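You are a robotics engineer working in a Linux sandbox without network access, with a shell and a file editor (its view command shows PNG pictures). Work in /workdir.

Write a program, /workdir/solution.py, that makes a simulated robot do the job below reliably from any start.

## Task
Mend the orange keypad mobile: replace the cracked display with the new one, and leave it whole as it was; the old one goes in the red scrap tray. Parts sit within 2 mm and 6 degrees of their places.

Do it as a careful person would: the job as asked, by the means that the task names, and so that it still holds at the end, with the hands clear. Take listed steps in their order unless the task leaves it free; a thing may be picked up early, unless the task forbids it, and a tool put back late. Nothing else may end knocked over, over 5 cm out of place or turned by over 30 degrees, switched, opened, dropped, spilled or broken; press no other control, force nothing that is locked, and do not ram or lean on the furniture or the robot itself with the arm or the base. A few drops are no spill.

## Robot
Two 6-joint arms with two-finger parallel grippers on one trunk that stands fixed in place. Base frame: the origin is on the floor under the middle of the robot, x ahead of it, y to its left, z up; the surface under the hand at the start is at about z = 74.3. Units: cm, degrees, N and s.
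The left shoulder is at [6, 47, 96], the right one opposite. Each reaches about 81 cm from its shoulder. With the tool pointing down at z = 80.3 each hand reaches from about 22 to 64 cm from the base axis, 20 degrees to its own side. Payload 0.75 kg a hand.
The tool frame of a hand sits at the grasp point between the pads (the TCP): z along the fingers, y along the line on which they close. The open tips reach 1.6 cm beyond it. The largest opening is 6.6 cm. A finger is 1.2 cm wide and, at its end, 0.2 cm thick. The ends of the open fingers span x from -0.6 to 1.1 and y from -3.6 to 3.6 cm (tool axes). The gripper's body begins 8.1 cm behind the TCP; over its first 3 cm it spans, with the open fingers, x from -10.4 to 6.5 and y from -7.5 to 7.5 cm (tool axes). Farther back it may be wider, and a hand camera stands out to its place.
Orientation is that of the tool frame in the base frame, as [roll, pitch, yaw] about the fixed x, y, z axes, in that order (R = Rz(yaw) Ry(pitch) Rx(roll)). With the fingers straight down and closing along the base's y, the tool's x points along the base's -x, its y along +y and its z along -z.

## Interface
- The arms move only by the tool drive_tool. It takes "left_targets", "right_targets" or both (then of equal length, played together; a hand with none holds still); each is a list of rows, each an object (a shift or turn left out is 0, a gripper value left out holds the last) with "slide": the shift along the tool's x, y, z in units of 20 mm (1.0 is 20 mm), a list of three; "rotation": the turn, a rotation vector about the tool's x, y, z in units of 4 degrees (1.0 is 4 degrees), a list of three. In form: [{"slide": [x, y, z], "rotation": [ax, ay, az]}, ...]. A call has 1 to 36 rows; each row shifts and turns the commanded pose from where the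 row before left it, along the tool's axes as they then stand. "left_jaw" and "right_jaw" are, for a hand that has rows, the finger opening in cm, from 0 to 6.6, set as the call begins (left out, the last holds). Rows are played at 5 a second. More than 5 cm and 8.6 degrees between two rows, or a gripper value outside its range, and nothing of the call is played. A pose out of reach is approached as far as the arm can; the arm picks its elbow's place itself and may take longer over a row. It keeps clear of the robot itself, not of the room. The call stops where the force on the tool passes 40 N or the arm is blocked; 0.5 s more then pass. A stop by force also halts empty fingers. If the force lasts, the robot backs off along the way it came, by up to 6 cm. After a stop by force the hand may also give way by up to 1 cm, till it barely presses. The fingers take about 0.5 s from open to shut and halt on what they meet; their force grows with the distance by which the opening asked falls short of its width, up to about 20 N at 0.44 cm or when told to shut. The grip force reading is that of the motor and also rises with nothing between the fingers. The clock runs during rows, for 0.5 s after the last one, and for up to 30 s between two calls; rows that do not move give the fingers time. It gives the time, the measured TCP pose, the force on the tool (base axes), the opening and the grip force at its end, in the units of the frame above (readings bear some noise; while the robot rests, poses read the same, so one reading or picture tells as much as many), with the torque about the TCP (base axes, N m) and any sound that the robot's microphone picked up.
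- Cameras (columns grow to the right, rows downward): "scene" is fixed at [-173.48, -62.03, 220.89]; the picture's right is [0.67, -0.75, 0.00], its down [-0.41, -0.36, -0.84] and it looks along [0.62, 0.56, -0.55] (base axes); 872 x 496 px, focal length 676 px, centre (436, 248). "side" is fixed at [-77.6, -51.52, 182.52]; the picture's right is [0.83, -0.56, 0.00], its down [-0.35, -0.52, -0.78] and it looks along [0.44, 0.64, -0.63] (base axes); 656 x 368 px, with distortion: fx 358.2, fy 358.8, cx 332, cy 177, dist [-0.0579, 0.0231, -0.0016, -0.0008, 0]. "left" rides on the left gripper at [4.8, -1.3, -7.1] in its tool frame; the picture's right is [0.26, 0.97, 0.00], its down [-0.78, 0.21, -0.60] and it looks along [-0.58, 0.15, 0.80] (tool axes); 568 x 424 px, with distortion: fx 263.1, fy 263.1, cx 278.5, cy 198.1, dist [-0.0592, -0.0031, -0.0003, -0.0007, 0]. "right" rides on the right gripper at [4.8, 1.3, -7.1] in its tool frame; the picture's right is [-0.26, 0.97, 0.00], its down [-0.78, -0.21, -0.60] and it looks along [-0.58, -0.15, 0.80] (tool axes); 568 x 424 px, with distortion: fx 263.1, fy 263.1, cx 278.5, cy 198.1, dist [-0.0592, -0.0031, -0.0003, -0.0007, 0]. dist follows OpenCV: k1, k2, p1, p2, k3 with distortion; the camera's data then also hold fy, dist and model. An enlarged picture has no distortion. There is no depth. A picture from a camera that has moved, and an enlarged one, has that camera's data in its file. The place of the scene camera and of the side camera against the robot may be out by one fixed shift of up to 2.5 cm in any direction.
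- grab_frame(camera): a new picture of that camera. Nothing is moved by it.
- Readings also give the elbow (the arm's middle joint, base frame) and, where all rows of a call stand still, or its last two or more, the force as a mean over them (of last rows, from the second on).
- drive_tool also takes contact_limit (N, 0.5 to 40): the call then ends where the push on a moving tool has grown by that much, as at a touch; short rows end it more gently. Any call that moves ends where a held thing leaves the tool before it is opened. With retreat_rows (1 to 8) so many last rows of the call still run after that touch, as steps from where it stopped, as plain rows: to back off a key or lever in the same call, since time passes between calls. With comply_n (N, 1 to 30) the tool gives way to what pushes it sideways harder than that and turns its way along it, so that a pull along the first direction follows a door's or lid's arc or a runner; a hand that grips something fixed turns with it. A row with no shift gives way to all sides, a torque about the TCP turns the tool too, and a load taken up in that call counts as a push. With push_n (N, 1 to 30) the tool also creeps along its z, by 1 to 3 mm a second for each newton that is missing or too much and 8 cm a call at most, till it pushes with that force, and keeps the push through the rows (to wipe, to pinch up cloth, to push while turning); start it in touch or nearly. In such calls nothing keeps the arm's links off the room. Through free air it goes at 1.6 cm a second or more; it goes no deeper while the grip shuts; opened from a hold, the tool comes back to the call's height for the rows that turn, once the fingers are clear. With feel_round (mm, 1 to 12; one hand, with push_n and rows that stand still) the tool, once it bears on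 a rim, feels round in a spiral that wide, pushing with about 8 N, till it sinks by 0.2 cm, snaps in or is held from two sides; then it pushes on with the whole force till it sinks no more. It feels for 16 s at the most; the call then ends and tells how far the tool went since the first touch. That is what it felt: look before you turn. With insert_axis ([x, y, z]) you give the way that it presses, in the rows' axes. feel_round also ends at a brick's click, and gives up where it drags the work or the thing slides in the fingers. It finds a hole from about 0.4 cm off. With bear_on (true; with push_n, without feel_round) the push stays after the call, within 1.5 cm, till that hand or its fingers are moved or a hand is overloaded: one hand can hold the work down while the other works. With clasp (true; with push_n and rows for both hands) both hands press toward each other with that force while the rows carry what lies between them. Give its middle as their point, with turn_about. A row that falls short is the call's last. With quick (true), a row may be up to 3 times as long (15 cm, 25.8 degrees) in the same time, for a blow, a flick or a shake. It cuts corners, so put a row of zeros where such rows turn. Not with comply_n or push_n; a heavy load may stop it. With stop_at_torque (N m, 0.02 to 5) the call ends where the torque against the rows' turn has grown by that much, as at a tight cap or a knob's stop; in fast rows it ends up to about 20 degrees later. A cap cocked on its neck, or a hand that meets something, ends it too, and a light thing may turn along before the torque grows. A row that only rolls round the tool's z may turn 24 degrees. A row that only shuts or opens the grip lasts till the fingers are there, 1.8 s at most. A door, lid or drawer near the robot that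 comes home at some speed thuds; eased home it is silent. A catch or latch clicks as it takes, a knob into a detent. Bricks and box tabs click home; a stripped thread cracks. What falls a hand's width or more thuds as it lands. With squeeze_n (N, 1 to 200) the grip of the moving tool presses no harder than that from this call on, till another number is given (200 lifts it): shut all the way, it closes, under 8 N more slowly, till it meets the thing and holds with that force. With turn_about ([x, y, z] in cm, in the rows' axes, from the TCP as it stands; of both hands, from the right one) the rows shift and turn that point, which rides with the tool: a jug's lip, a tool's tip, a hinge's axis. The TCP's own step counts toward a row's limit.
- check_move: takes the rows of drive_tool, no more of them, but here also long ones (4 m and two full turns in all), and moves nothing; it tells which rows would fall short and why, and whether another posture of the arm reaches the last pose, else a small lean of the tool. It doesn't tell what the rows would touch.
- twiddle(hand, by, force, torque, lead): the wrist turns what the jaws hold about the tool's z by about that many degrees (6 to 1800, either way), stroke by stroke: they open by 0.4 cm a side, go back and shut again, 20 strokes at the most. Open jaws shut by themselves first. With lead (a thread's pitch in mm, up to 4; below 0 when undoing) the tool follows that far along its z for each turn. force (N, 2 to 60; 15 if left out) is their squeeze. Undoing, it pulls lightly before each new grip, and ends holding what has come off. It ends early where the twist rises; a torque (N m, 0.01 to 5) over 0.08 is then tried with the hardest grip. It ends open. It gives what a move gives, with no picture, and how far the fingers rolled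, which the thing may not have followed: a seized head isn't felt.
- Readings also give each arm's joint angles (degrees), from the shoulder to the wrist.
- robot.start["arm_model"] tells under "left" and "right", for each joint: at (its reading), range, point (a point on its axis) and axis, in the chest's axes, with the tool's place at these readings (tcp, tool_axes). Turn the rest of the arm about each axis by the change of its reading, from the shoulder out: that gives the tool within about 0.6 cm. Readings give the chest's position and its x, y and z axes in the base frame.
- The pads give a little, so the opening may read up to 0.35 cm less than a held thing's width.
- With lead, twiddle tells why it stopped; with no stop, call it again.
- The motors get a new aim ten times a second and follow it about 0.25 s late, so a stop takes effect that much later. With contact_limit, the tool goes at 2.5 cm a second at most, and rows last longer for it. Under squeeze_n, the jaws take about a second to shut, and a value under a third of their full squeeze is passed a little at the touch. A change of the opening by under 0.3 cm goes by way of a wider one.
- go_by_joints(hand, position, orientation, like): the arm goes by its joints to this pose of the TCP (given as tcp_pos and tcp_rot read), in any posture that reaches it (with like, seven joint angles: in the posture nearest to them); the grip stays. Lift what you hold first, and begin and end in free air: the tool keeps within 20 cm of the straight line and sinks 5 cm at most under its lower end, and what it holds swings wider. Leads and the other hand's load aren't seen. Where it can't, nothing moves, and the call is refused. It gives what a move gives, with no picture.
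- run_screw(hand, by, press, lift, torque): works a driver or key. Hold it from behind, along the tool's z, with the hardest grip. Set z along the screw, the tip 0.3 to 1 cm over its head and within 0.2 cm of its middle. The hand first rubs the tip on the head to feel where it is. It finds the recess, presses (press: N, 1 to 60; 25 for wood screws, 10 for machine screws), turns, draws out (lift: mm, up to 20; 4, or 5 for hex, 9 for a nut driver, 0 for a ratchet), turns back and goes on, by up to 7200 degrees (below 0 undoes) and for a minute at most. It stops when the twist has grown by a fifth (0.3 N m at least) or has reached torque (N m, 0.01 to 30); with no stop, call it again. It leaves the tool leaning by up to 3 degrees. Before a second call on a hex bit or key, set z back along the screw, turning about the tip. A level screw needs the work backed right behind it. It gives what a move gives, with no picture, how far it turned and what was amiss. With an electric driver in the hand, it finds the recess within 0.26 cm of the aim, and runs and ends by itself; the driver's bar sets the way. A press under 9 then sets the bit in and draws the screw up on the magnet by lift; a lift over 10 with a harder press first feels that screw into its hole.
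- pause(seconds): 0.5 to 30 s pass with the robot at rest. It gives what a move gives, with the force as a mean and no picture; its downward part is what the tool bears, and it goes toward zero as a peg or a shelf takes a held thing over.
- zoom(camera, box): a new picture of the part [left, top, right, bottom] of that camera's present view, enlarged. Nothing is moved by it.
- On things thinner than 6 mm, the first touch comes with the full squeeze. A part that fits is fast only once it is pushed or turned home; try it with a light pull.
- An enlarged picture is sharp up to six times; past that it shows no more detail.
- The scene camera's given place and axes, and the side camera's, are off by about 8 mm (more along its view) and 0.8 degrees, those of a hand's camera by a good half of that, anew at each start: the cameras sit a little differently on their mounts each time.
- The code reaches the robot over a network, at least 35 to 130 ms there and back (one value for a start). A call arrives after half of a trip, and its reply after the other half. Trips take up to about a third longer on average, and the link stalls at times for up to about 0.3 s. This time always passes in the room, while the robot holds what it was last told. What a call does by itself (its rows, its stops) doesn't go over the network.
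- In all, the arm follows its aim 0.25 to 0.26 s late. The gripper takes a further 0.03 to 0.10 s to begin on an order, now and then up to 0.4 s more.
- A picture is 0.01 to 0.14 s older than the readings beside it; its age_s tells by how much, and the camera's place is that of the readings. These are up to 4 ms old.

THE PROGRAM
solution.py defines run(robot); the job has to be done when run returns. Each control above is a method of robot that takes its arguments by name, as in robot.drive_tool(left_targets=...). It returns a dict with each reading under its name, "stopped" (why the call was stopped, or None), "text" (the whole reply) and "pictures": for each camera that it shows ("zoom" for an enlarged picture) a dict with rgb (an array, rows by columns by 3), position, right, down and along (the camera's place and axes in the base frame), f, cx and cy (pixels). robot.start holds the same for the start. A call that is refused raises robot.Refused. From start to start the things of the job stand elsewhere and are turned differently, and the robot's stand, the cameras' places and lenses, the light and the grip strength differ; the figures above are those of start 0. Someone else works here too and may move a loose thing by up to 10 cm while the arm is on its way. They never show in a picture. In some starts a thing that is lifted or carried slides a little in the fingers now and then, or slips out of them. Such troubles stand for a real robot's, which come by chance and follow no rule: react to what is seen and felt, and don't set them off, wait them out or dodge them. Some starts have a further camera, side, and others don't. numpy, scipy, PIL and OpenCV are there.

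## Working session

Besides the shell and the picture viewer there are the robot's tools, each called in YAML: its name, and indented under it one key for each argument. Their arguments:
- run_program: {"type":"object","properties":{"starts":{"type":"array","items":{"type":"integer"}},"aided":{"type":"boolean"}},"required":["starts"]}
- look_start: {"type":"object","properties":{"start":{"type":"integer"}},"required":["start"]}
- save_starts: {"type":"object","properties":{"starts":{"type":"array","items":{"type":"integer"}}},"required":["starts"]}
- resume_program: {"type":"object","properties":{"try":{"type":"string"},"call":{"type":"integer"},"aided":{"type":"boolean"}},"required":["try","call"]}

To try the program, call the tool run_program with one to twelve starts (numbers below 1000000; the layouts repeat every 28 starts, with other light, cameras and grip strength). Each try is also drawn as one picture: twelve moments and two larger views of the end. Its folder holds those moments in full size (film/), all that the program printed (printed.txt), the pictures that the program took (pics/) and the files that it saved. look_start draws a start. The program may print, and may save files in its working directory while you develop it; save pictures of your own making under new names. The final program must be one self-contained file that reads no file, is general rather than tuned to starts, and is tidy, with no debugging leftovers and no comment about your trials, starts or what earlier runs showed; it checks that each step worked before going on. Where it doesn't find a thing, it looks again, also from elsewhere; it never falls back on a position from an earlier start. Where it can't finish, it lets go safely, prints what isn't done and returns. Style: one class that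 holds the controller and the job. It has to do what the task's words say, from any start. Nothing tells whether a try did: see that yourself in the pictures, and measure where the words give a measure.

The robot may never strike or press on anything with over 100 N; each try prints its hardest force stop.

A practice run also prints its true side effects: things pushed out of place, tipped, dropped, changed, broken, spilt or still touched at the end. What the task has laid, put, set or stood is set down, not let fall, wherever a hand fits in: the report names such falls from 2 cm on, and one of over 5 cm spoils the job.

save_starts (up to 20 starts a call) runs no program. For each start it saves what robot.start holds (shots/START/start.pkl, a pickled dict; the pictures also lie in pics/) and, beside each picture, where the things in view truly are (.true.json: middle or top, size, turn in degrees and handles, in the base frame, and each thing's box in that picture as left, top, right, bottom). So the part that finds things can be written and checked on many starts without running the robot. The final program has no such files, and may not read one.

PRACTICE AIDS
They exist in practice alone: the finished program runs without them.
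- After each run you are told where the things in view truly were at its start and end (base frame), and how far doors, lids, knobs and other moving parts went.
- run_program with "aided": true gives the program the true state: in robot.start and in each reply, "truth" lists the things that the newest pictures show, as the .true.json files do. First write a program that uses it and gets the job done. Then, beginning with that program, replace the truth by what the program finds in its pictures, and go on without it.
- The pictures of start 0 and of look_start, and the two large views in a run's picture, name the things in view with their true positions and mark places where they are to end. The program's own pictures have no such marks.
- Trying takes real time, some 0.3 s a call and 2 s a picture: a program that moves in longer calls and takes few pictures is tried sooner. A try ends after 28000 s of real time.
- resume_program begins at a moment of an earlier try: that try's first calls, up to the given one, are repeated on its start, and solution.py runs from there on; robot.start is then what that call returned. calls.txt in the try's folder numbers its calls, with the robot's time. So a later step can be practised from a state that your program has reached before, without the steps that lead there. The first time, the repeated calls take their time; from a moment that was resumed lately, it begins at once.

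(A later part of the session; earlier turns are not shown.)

run_program:
  starts: [0]
  aided: true

```text
start 0: the program ran to its end; ended at 3 s after 9 calls; force stops 0; side effects: none; picture: runs/003_start0/film.png
truly, at the start (base frame, cm): new display middle [51.1, -11.9, 75.1], turned -89.0 degrees; front shell middle [45.0, 4.0, 76.9], turned -90.0 degrees; grey middle frame middle [45.0, 4.0, 77.3], turned -90.0 degrees; orange back cover middle [45.0, 4.0, 78.2], turned -90.0 degrees; red scrap tray top [38.8, -16.1, 74.7], turned 89.0 degrees; red scrap tray middle [38.8, -16.1, 75.5], turned 89.0 degrees; white spray pump middle [28.5, -34.3, 78.7], turned -90.0 degrees; yellow cloth middle [46.0, -37.5, 75.5]; phone repair leaflet middle [71.2, -4.8, 87.3], turned -91.0 degrees
truly, at the end (base frame, cm): new display middle [51.1, -11.9, 75.1], turned -89.0 degrees; front shell middle [45.0, 4.0, 76.9], turned -90.0 degrees; grey middle frame middle [45.0, 4.0, 77.3], turned -90.0 degrees; orange back cover middle [45.0, 4.0, 78.2], turned -90.0 degrees; red scrap tray top [38.8, -16.1, 74.7], turned 89.0 degrees; red scrap tray middle [38.8, -16.1, 75.5], turned 89.0 degrees; phone repair leaflet middle [71.2, -4.8, 87.3], turned -91.0 degrees; white spray pump middle [28.5, -34.3, 78.7], turned -90.0 degrees; yellow cloth middle [46.0, -37.5, 75.5]
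['Refused', '_answer', '_n', 'start']
time: 1.3
left_tcp_pos: [35.12, 29.88, 104.24]
left_tcp_rot: [179.2, -1.2, -179.9]
left_force: [3.7, -2.2, 1.7]
left_moment: [0.11, 0.14, -0.01]
left_grip_width: 6.61
left_grip_force: 0.1
left_joint angles: [30.5, -3.0, 0.0, 97.0, 0.0, 87.5, 30.5]
left_elbow: [10.06, 44.96, 126.47]
right_tcp_pos: [32.96, -12.45, 98.94]
right_tcp_rot: [-179.3, -0.6, -179.8]
right_force: [-1.4, -3.0, -1.3]
right_moment: [0.12, -0.05, 0.0]
right_grip_width: 6.6
right_grip_force: 0.1
right_joint angles: [52.0, 16.9, 0.0, 80.8, 0.1, 83.2, 51.8]
right_elbow: [14.8, -35.82, 123.16]
chest position: [0.01, -0.01, 95.99]
chest axes: [[1.0, 0.0, 0.0], [0.0, 1.0, 0.0], [0.0, 0.0, 1.0]]
time: 2.5
left_tcp_pos: [35.1, 29.9, 104.2]
left_tcp_rot: [179.2, -1.2, -180.0]
left_force: [4.1, -2.8, 1.0]
left_moment: [0.11, 0.07, 0.01]
left_grip_width: 6.61
left_grip_force: 0.1
left_joint angles: [30.5, -3.1, 0.0, 97.1, 0.0, 87.5, 30.4]
left_elbow: [9.83, 44.72, 126.46]
right_tcp_pos: [41.72, -6.23, 102.05]
right_tcp_rot: [-178.8, 23.8, -179.8]
right_force: [-3.2, -5.0, -0.5]
right_moment: [-0.05, 0.06, -0.03]
right_grip_width: 6.6
right_grip_force: 0.1
right_joint angles: [56.1, 28.6, 0.0, 59.9, -20.5, 79.4, 57.7]
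right_elbow: [16.88, -30.79, 119.43]
chest position: [0.01, -0.01, 95.99]
chest axes: [[1.0, 0.0, 0.0], [0.0, 1.0, 0.0], [0.0, 0.0, 1.0]]
taken
1.80 times; it has an f, cx and cy of its own {'position': array([ 34.44,  -4.8 , 106.61]), 'right': array([0.2389, 0.9671, 0.0877]), 'down': array([ 0.4635, -0.1929,  0.8648]), 'along': array([ 0.8533, -0.166 , -0.4943]), 'f': 473.5, 'cx': 339.4, 'cy': 183.5, 'age_s': 0.043, 'rgb': (421, 568, 3)}
1.75 times; it has an f, cx and cy of its own {'position': array([ 34.45,  -4.8 , 106.61]), 'right': array([0.2389, 0.9671, 0.0879]), 'down': array([ 0.4631, -0.193 ,  0.865 ]), 'along': array([ 0.8535, -0.166 , -0.4939]), 'f': 460.9, 'cx': 339.7, 'cy': 374.4, 'age_s': 0.036, 'rgb': (421, 568, 3)}
1.76 times; it has an f, cx and cy of its own {'position': array([ 34.45,  -4.8 , 106.61]), 'right': array([0.2389, 0.9671, 0.0879]), 'down': array([ 0.4629, -0.1929,  0.8651]), 'along': array([ 0.8536, -0.166 , -0.4937]), 'f': 462.4, 'cx': 144.9, 'cy': 183.3, 'age_s': 0.029, 'rgb': (421, 568, 3)}
```

```bash
cd /workdir; ls -R runs/003_start0; cat runs/003_start0/calls.txt
```

```text
runs/003_start0:
calls.txt
film
film.png
pics
printed.txt
solution.py

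runs/003_start0/film:
00_0s.png
01_0s.png
02_0s.png
03_0s.png
04_0s.png
05_0s.png
06_3s.png
07_3s.png
08_3s.png
09_3s.png
10_3s.png
11_3s.png

runs/003_start0/pics:
000_left.json
000_left.png
000_right.json
000_right.png
000_scene.json
000_scene.png
000_side.json
000_side.png
003_right.json
003_right.png
004_zoom.json
004_zoom.png
005_zoom.json
005_zoom.png
006_zoom.json
006_zoom.png
007_zoom.json
007_zoom.png
008_zoom.json
008_zoom.png
009_zoom.json
009_zoom.png
1 1.3 s go_by_joints
2 2.5 s go_by_joints
3 2.5 s grab_frame
4 2.6 s zoom
5 2.7 s zoom
6 2.7 s zoom
7 2.8 s zoom
8 2.9 s zoom
9 2.9 s zoom
```

View /workdir/runs/003_start0/film.png

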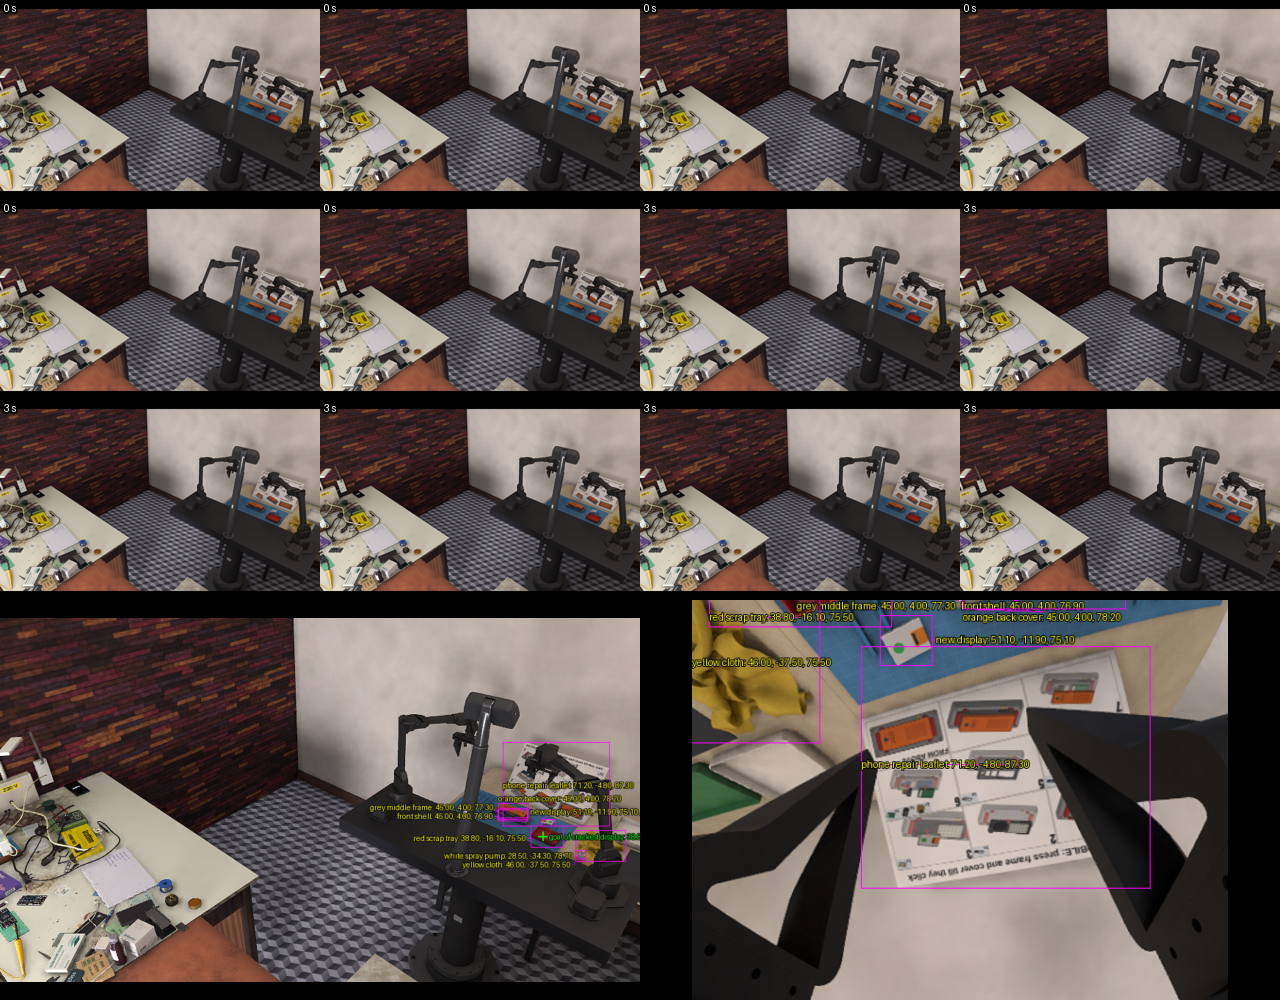

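```bash
cd /workdir; cat > solution.py <<'E'
import numpy as np, cv2, pickle
from scipy.spatial.transform import Rotation as Ro

def proj(p, X):
    d=np.asarray(X,float)-p['position']
    x,y,z=d@p['right'],d@p['down'],d@p['along']
    x/=z;y/=z
    k=p.get('dist',[0]*5); r2=x*x+y*y; s=1+k[0]*r2+k[1]*r2*r2
    return p['cx']+p['f']*x*s,p['cy']+p['f']*y*s,z

def zoom_at(robot,cam,p,X,size):
    u,v,z=proj(p,X); h=size/2*p['f']/z
    b=[int(max(0,u-h)),int(max(0,v-h*.746)),int(min(567,u+h)),int(min(423,v+h*.746))]
    try:
        return robot.zoom(camera=cam,box=b)
    except Exception as e: print(e,b)

def rot(pitch=0,yaw=0,roll=0):
    R=Ro.from_euler('z',yaw,degrees=True)*Ro.from_euler('y',-pitch,degrees=True)*Ro.from_euler('x',roll,degrees=True)*Ro.from_euler('xyz',[180,0,180],degrees=True)
    return [float(a) for a in R.as_euler('xyz',degrees=True)]

def run(robot):
    r=robot.go_by_joints(hand='left', position=[35,35,105], orientation=[180,0,180])
    r=robot.go_by_joints(hand='right', position=[48,-6,106], orientation=rot(45,10))
    p=robot.grab_frame(camera='right')['pictures']['right']
    c=np.array([71.2,-4.8,87.3]); up=np.array([0.5,0,0.866]); lf=np.array([0,1,0])
    zoom_at(robot,'right',p,c,50)
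    for i in (1,0,-1):
        for j in (1,0,-1):
            zoom_at(robot,'right',p,c+up*(i*9-1)+lf*j*13.5,16)
    r=robot.go_by_joints(hand='right', position=[44,4,90], orientation=rot(0,0))
    p=robot.grab_frame(camera='right')['pictures']['right']
    zoom_at(robot,'right',p,[45,4,78],22)
    r=robot.go_by_joints(hand='right', position=[36,4,86], orientation=rot(30,10))
    p=robot.grab_frame(camera='right')['pictures']['right']
    zoom_at(robot,'right',p,[45,4,78],22)
    r=robot.go_by_joints(hand='right', position=[50,-12,88], orientation=rot(0,0))
    p=robot.grab_frame(camera='right')['pictures']['right']
    zoom_at(robot,'right',p,[51,-12,75],12)
E
```

```text
(no output)
```

run_program:
  starts: [0]
  aided: true

```text
start 0: the program crashed; ended at 4 s after 14 calls; force stops 0; side effects: none; picture: runs/004_start0/film.png
truly, at the start (base frame, cm): new display middle [51.1, -11.9, 75.1], turned -89.0 degrees; front shell middle [45.0, 4.0, 76.9], turned -90.0 degrees; grey middle frame middle [45.0, 4.0, 77.3], turned -90.0 degrees; orange back cover middle [45.0, 4.0, 78.2], turned -90.0 degrees; red scrap tray top [38.8, -16.1, 74.7], turned 89.0 degrees; red scrap tray middle [38.8, -16.1, 75.5], turned 89.0 degrees; white spray pump middle [28.5, -34.3, 78.7], turned -90.0 degrees; yellow cloth middle [46.0, -37.5, 75.5]; phone repair leaflet middle [71.2, -4.8, 87.3], turned -91.0 degrees
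truly, at the end (base frame, cm): new display middle [51.1, -11.9, 75.1], turned -89.0 degrees; front shell middle [45.0, 4.0, 76.9], turned -90.0 degrees; grey middle frame middle [45.0, 4.0, 77.3], turned -90.0 degrees; orange back cover middle [45.0, 4.0, 78.2], turned -90.0 degrees; red scrap tray top [38.8, -16.1, 74.7], turned 89.0 degrees; phone repair leaflet middle [71.2, -4.8, 87.3], turned -91.0 degrees; red scrap tray middle [38.8, -16.1, 75.5], turned 89.0 degrees; white spray pump middle [28.5, -34.3, 78.7], turned -90.0 degrees; yellow cloth middle [46.0, -37.5, 75.5]
Traceback (most recent call last):
  File "solution.py", line 31, in run
    r=robot.go_by_joints(hand='right', position=[44,4,90], orientation=rot(0,0))
Refused: it found no way there; nothing moved
```

```bash
cd /workdir; cat > mont.py <<'E'
import sys,cv2,numpy as np
# usage: mont.py out cols scale rot files...
out,cols,scale,rot=sys.argv[1],int(sys.argv[2]),float(sys.argv[3]),int(sys.argv[4])
ims=[]
for f in sys.argv[5:]:
    im=cv2.imread(f)
    if im is None: continue
    if rot: im=im[::-1,::-1].copy()
    im=cv2.resize(im,None,fx=scale,fy=scale,interpolation=cv2.INTER_AREA if scale<1 else cv2.INTER_CUBIC)
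    cv2.putText(im,f.split('/')[-1][:-4],(3,14),0,0.5,(0,255,255),1)
    ims.append(im)
h=max(i.shape[0] for i in ims);w=max(i.shape[1] for i in ims)
rows=(len(ims)+cols-1)//cols
M=np.zeros((rows*h,cols*w,3),np.uint8)
for k,i in enumerate(ims):
    M[k//cols*h:k//cols*h+i.shape[0],k%cols*w:k%cols*w+i.shape[1]]=i
cv2.imwrite(out,M)
E
ls runs/004_start0/pics; python3 mont.py m.png 3 1 1 runs/004_start0/pics/0{05,06,07,08,09,10,11,12,13}_zoom.png;  python3 mont.py m2.png 2 1 1 runs/004_start0/pics/003_right.png runs/004_start0/pics/004_zoom.png
```

```text
000_left.json
000_left.png
000_right.json
000_right.png
000_scene.json
000_scene.png
000_side.json
000_side.png
003_right.json
003_right.png
004_zoom.json
004_zoom.png
005_zoom.json
005_zoom.png
006_zoom.json
006_zoom.png
007_zoom.json
007_zoom.png
008_zoom.json
008_zoom.png
009_zoom.json
009_zoom.png
010_zoom.json
010_zoom.png
011_zoom.json
011_zoom.png
012_zoom.json
012_zoom.png
013_zoom.json
013_zoom.png
```

View /workdir/m.png

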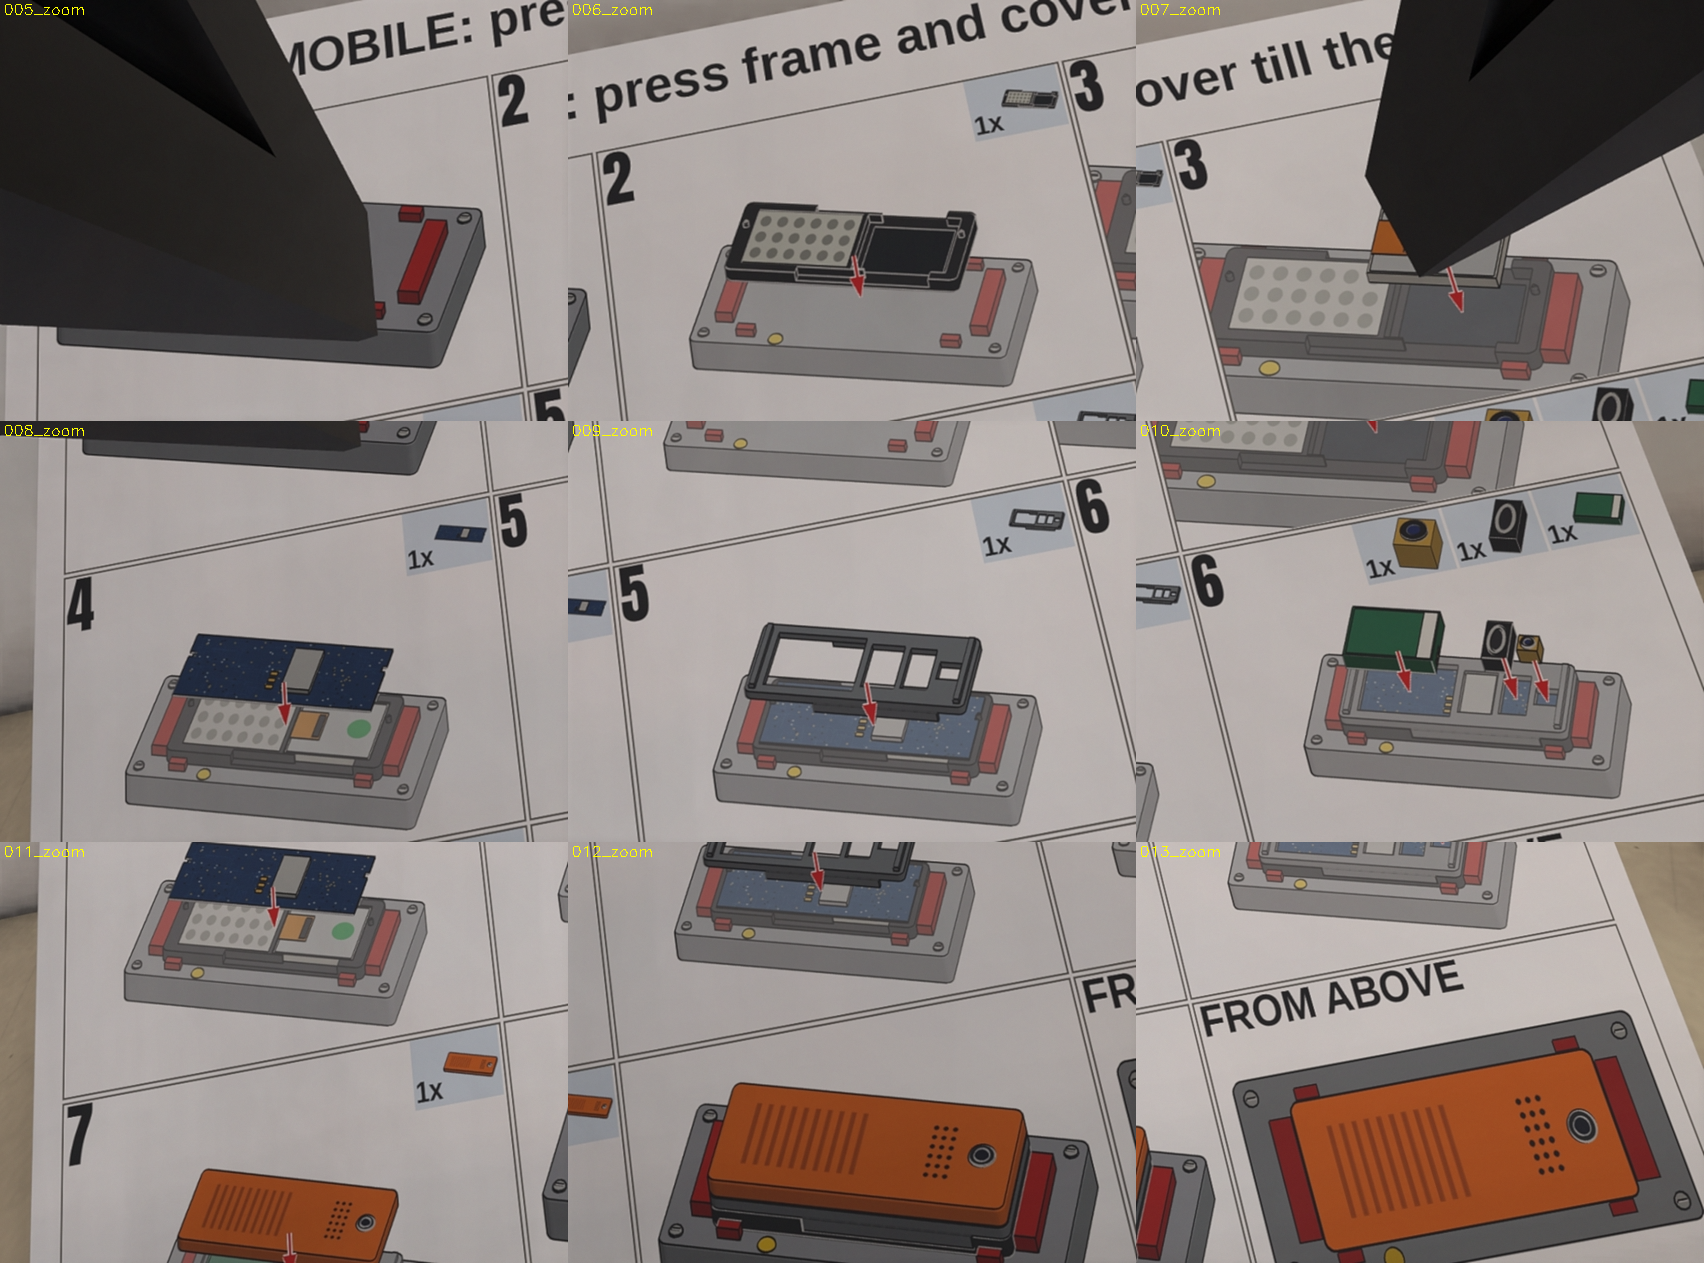

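View /workdir/m2.png

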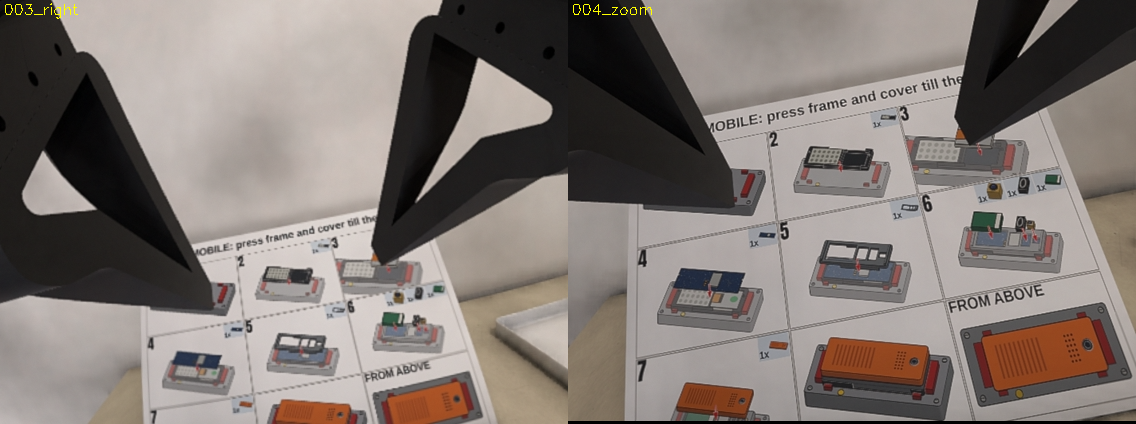

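```bash
cd /workdir; cat > solution.py <<'E'
import numpy as np, cv2, pickle
from scipy.spatial.transform import Rotation as Ro

def proj(p, X):
    d=np.asarray(X,float)-p['position']
    x,y,z=d@p['right'],d@p['down'],d@p['along']
    x/=z;y/=z
    k=p.get('dist',[0]*5); r2=x*x+y*y; s=1+k[0]*r2+k[1]*r2*r2
    return p['cx']+p['f']*x*s,p['cy']+p['f']*y*s,z

def zoom_at(robot,cam,p,X,size):
    u,v,z=proj(p,X); h=size/2*p['f']/z
    b=[int(max(0,u-h)),int(max(0,v-h*.746)),int(min(567,u+h)),int(min(423,v+h*.746))]
    try:
        return robot.zoom(camera=cam,box=b)
    except Exception as e: print(e,b)

def rot(pitch=0,yaw=0,roll=0):
    R=Ro.from_euler('z',yaw,degrees=True)*Ro.from_euler('y',-pitch,degrees=True)*Ro.from_euler('x',roll,degrees=True)*Ro.from_euler('xyz',[180,0,180],degrees=True)
    return [float(a) for a in R.as_euler('xyz',degrees=True)]

def run(robot):
    def go(h,pos,o):
        try:
            r=robot.go_by_joints(hand=h, position=pos, orientation=o)
            print(pos,o,r[h+'_tcp_pos'],r[h+'_tcp_rot'],r[h+'_joint angles'])
        except Exception as e: print(pos,o,e)
        return robot.grab_frame(camera=h)['pictures'][h]
    go('left',[35,35,105],[180,0,180])
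    p=go('right',[52,-8,110],rot(55,10))
    c=np.array([71.2,-4.8,87.3]); up=np.array([0.5,0,0.866]); lf=np.array([0,1,0])
    zoom_at(robot,'right',p,c+up*6.5+lf*-13.5,12)
    zoom_at(robot,'right',p,c+up*6.5,10)
    zoom_at(robot,'right',p,c+up*6.5+lf*13.5,12)
    p=go('right',[52,-8,100],rot(50,10))
    for j in (1,0,-1):
        zoom_at(robot,'right',p,c+up*-2.5+lf*j*13.5,10)
    p=go('right',[52,-8,94],rot(30,10))
    for j in (1,0):
        zoom_at(robot,'right',p,c+up*-11+lf*j*13.5,11)
    p=go('right',[49,-13,86],rot(0,0))
    zoom_at(robot,'right',p,[51,-12,75],12)
    go('right',[35,-30,100],rot(0,0))
    p=go('left',[44,5,88],rot(0,0))
    zoom_at(robot,'left',p,[45,4,78],22)
    p=go('left',[39,5,83],rot(35,-10))
    zoom_at(robot,'left',p,[45,4,77],22)
    zoom_at(robot,'left',p,[43,8,77],9)
    zoom_at(robot,'left',p,[43,0,77],9)
    p=go('left',[45,14,84],rot(35,-90))
    zoom_at(robot,'left',p,[45,9,77],12)
E
```

```text
(no output)
```

run_program:
  starts: [0]
  aided: true

```text
start 0: the program ran to its end; ended at 15 s after 32 calls; force stops 0; side effects: none; picture: runs/005_start0/film.png
truly, at the start (base frame, cm): new display middle [51.1, -11.9, 75.1], turned -89.0 degrees; front shell middle [45.0, 4.0, 76.9], turned -90.0 degrees; grey middle frame middle [45.0, 4.0, 77.3], turned -90.0 degrees; orange back cover middle [45.0, 4.0, 78.2], turned -90.0 degrees; red scrap tray top [38.8, -16.1, 74.7], turned 89.0 degrees; red scrap tray middle [38.8, -16.1, 75.5], turned 89.0 degrees; white spray pump middle [28.5, -34.3, 78.7], turned -90.0 degrees; yellow cloth middle [46.0, -37.5, 75.5]; phone repair leaflet middle [71.2, -4.8, 87.3], turned -91.0 degrees
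truly, at the end (base frame, cm): new display middle [51.1, -11.9, 75.1], turned -89.0 degrees; front shell middle [45.0, 4.0, 76.9], turned -90.0 degrees; grey middle frame middle [45.0, 4.0, 77.3], turned -90.0 degrees; orange back cover middle [45.0, 4.0, 78.2], turned -90.0 degrees; red scrap tray top [38.8, -16.1, 74.7], turned 89.0 degrees; white spray pump middle [28.5, -34.3, 78.7], turned -90.0 degrees; yellow cloth middle [46.0, -37.5, 75.5]; red scrap tray middle [38.8, -16.1, 75.5], turned 89.0 degrees; phone repair leaflet middle [71.2, -4.8, 87.3], turned -91.0 degrees; white tray middle [67.8, -48.0, 75.5], turned -90.0 degrees
[35, 35, 105] [180, 0, 180] [35.06, 34.88, 104.37] [179.4, -1.2, 179.9] [22.7, -7.4, 0.0, 101.6, -0.1, 87.2, 22.5]
[52, -8, 110] [179.99999999999997, 55.000000000000014, -170.00000000000003] [51.72, -8.03, 108.84] [-179.0, 53.4, -169.2] [50.5, 22.6, 0.0, 68.6, -42.1, 51.8, 55.8]
[52, -8, 100] [179.99999999999997, 49.99999999999999, -170.00000000000003] [51.85, -7.96, 99.57] [-179.9, 49.2, -170.3] [49.7, 26.8, 0.0, 77.7, -45.0, 43.7, 64.6]
[52, -8, 94] [-180.0, 29.999999999999993, -170.0] [51.72, -8.17, 93.04] [-179.0, 29.2, -169.4] [46.0, 36.4, 0.0, 65.4, -20.9, 56.1, 44.0]
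[49, -13, 86] [180.0, 0.0, 180.0] [48.78, -13.42, 85.19] [-179.0, -0.4, 179.9] [38.3, 45.8, 0.0, 58.6, -0.6, 76.5, 38.5]
[35, -30, 100] [180.0, 0.0, 180.0] [35.14, -29.9, 99.27] [-179.6, -0.9, -179.9] [30.4, -1.9, 0.0, 105.3, 0.1, 77.6, 30.2]
[44, 5, 88] [180.0, 0.0, 180.0] [43.63, 5.34, 87.11] [178.9, -1.0, 179.6] [47.9, 50.2, 0.0, 46.6, 0.0, 84.8, 47.5]
[39, 5, 83] [180.0, 34.999999999999986, 170.0] [38.77, 5.56, 81.08] [177.8, 33.5, 169.4] [61.5, 36.1, 0.0, 93.1, -45.4, 39.4, 84.6]
[45, 14, 84] [180.0, 35.000000000000014, 90.0] [44.67, 14.11, 82.28] [-178.1, 34.3, 91.3] [29.0, 33.3, 0.0, 96.0, -133.5, -43.8, 87.1]
```

```bash
cd /workdir; ls runs/005_start0/pics | grep png | tr '\n' ' '; P=runs/005_start0/pics; python3 mont.py m.png 3 1 1 $P/0{05,06,07,10,11,12,15,16,19}_zoom.png; python3 mont.py m2.png 3 1 1 $P/0{24,27,28,29,32}_zoom.png $P/023_left.png
```

```text
000_left.png 000_right.png 000_scene.png 000_side.png 002_left.png 004_right.png 005_zoom.png 006_zoom.png 007_zoom.png 009_right.png 010_zoom.png 011_zoom.png 012_zoom.png 015_right.png 016_zoom.png 017_zoom.png 019_right.png 020_zoom.png 022_right.png 025_left.png 026_zoom.png 028_left.png 029_zoom.png 030_zoom.png 031_zoom.png 033_left.png 034_zoom.png [ WARN:0@0.119] global loadsave.cpp:275 findDecoder imread_('runs/005_start0/pics/015_zoom.png'): can't open/read file: check file path/integrity
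[ WARN:0@0.134] global loadsave.cpp:275 findDecoder imread_('runs/005_start0/pics/019_zoom.png'): can't open/read file: check file path/integrity
[ WARN:0@0.020] global loadsave.cpp:275 findDecoder imread_('runs/005_start0/pics/024_zoom.png'): can't open/read file: check file path/integrity
[ WARN:0@0.020] global loadsave.cpp:275 findDecoder imread_('runs/005_start0/pics/027_zoom.png'): can't open/read file: check file path/integrity
[ WARN:0@0.020] global loadsave.cpp:275 findDecoder imread_('runs/005_start0/pics/028_zoom.png'): can't open/read file: check file path/integrity
[ WARN:0@0.040] global loadsave.cpp:275 findDecoder imread_('runs/005_start0/pics/032_zoom.png'): can't open/read file: check file path/integrity
[ WARN:0@0.040] global loadsave.cpp:275 findDecoder imread_('runs/005_start0/pics/023_left.png'): can't open/read file: check file path/integrity
```

View /workdir/m.png

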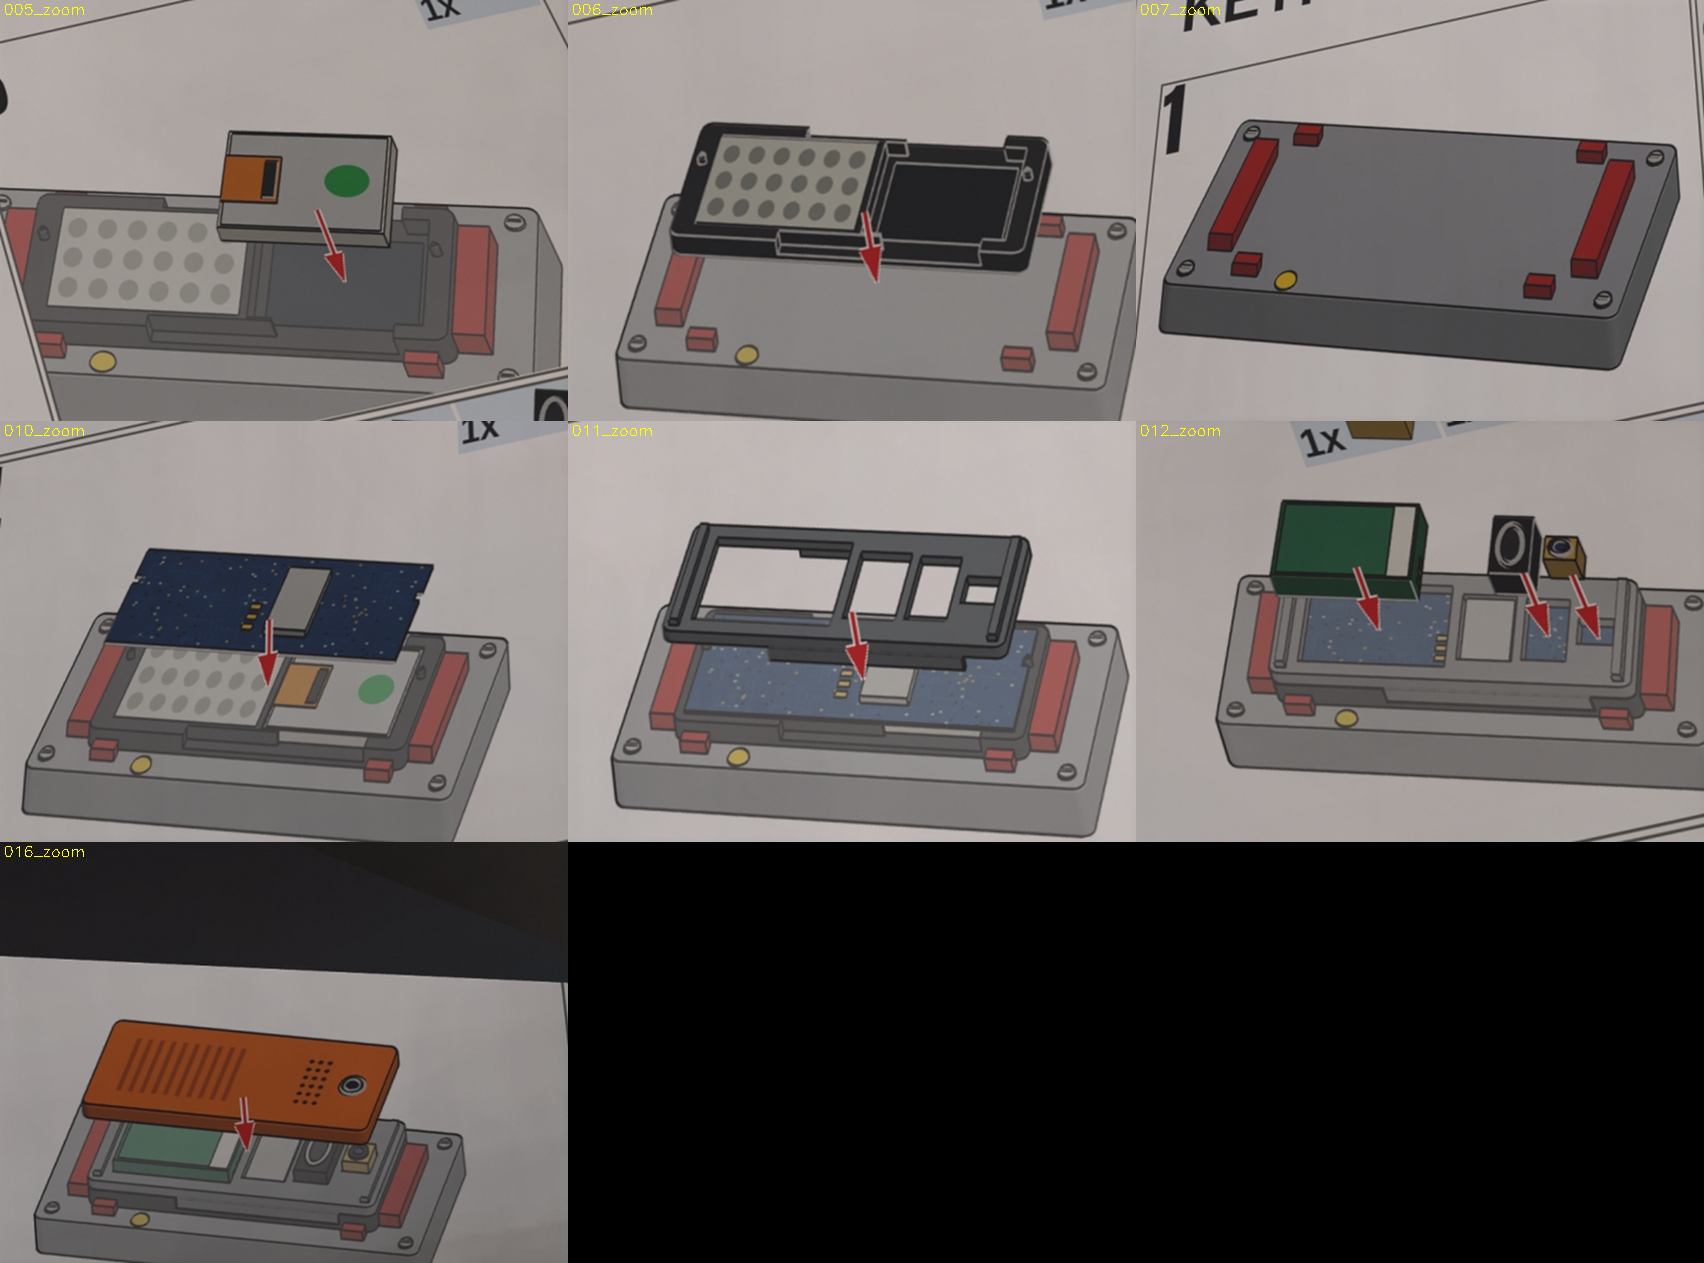

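View /workdir/m2.png

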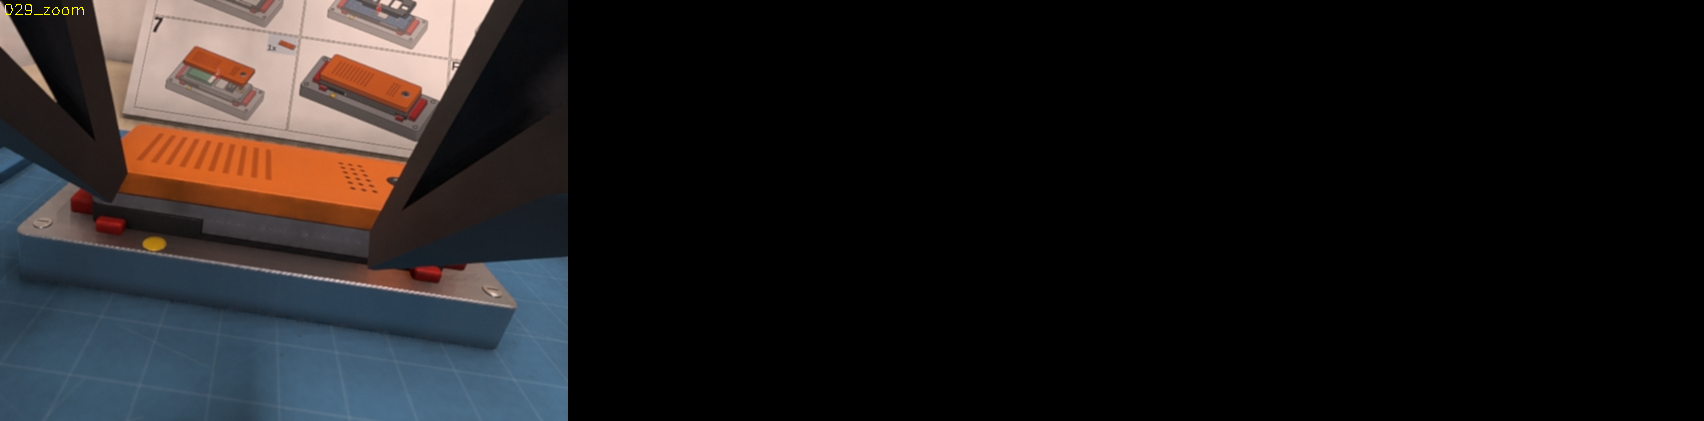

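```bash
cd /workdir; P=runs/005_start0/pics; python3 mont.py m.png 3 1 1 $P/0{17,20,26,30,31,34}_zoom.png $P/025_left.png $P/019_right.png $P/033_left.png
```

```text
(no output)
```

View /workdir/m.png

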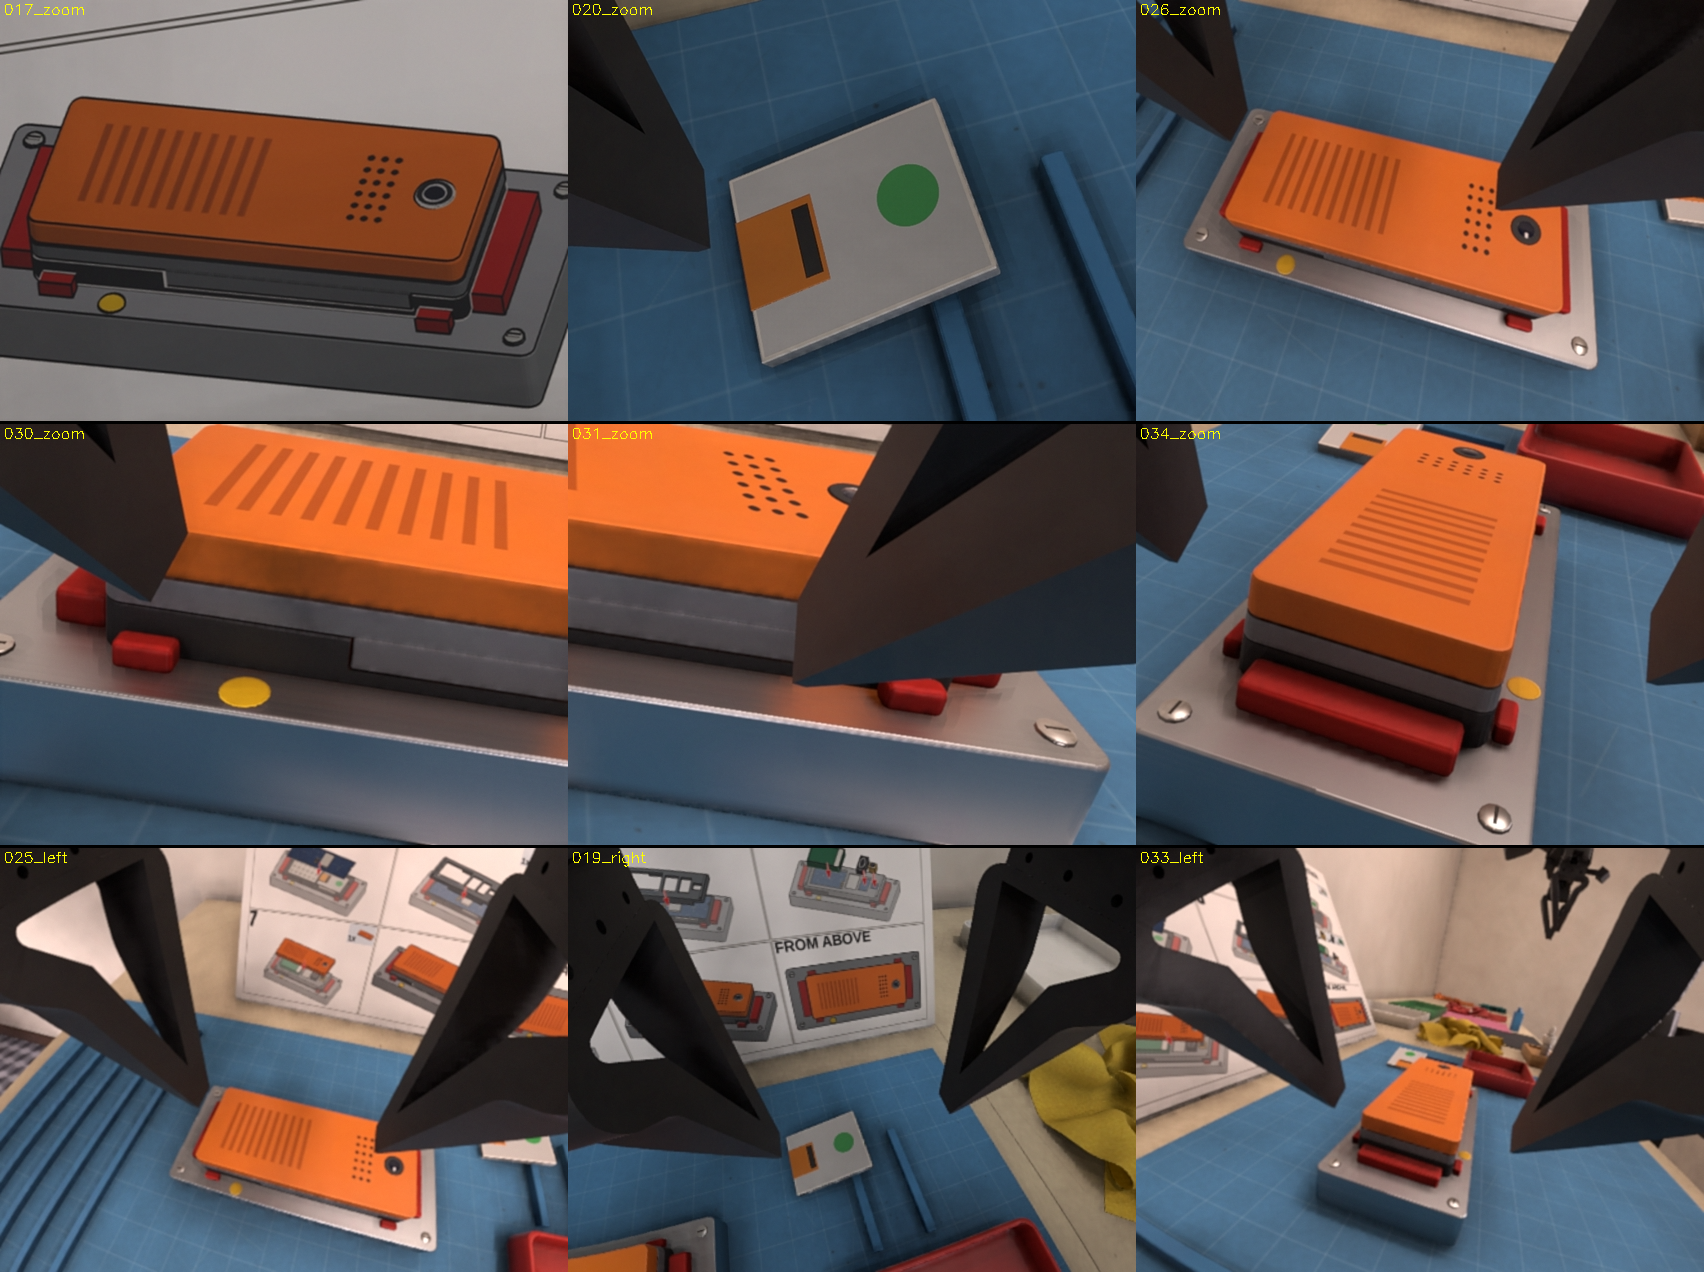

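```bash
cd /workdir; cat > top.py <<'E'
import pickle,numpy as np,cv2,sys
def proj(p,X):
    d=X-p['position']
    x,y,z=d@p['right'],d@p['down'],d@p['along']
    x=x/z;y=y/z
    k=p.get('dist',[0]*5); r2=x*x+y*y; s=1+k[0]*r2+k[1]*r2*r2
    u,v=p['cx']+p['f']*x*s,p['cy']+p['f']*y*s
    bad=(z<=0)|(r2>2.2); u[bad]=-9
    return u,v
def top(p,z=74.4,s=6):
    xs=np.arange(70,20,-1/s); ys=np.arange(42,-42,-1/s)
    X=np.stack([*np.meshgrid(xs,ys,indexing='ij'),np.full((len(xs),len(ys)),z)],-1)
    u,v=proj(p,X)
    return cv2.remap(p['rgb'],u.astype('f4'),v.astype('f4'),cv2.INTER_LINEAR)
rows=[]
for s in map(int,sys.argv[1:]):
    d=pickle.load(open(f'shots/{s}/start.pkl','rb'))
    rows.append(np.hstack([top(d['pictures'][c]) for c in ('left','right','scene')]))
    cv2.putText(rows[-1],str(s),(5,20),0,.7,(255,255,0),2)
cv2.imwrite('m.png',np.vstack(rows)[:,:,::-1])
E
python3 top.py 1 3 5 21
```

```text
(no output)
```

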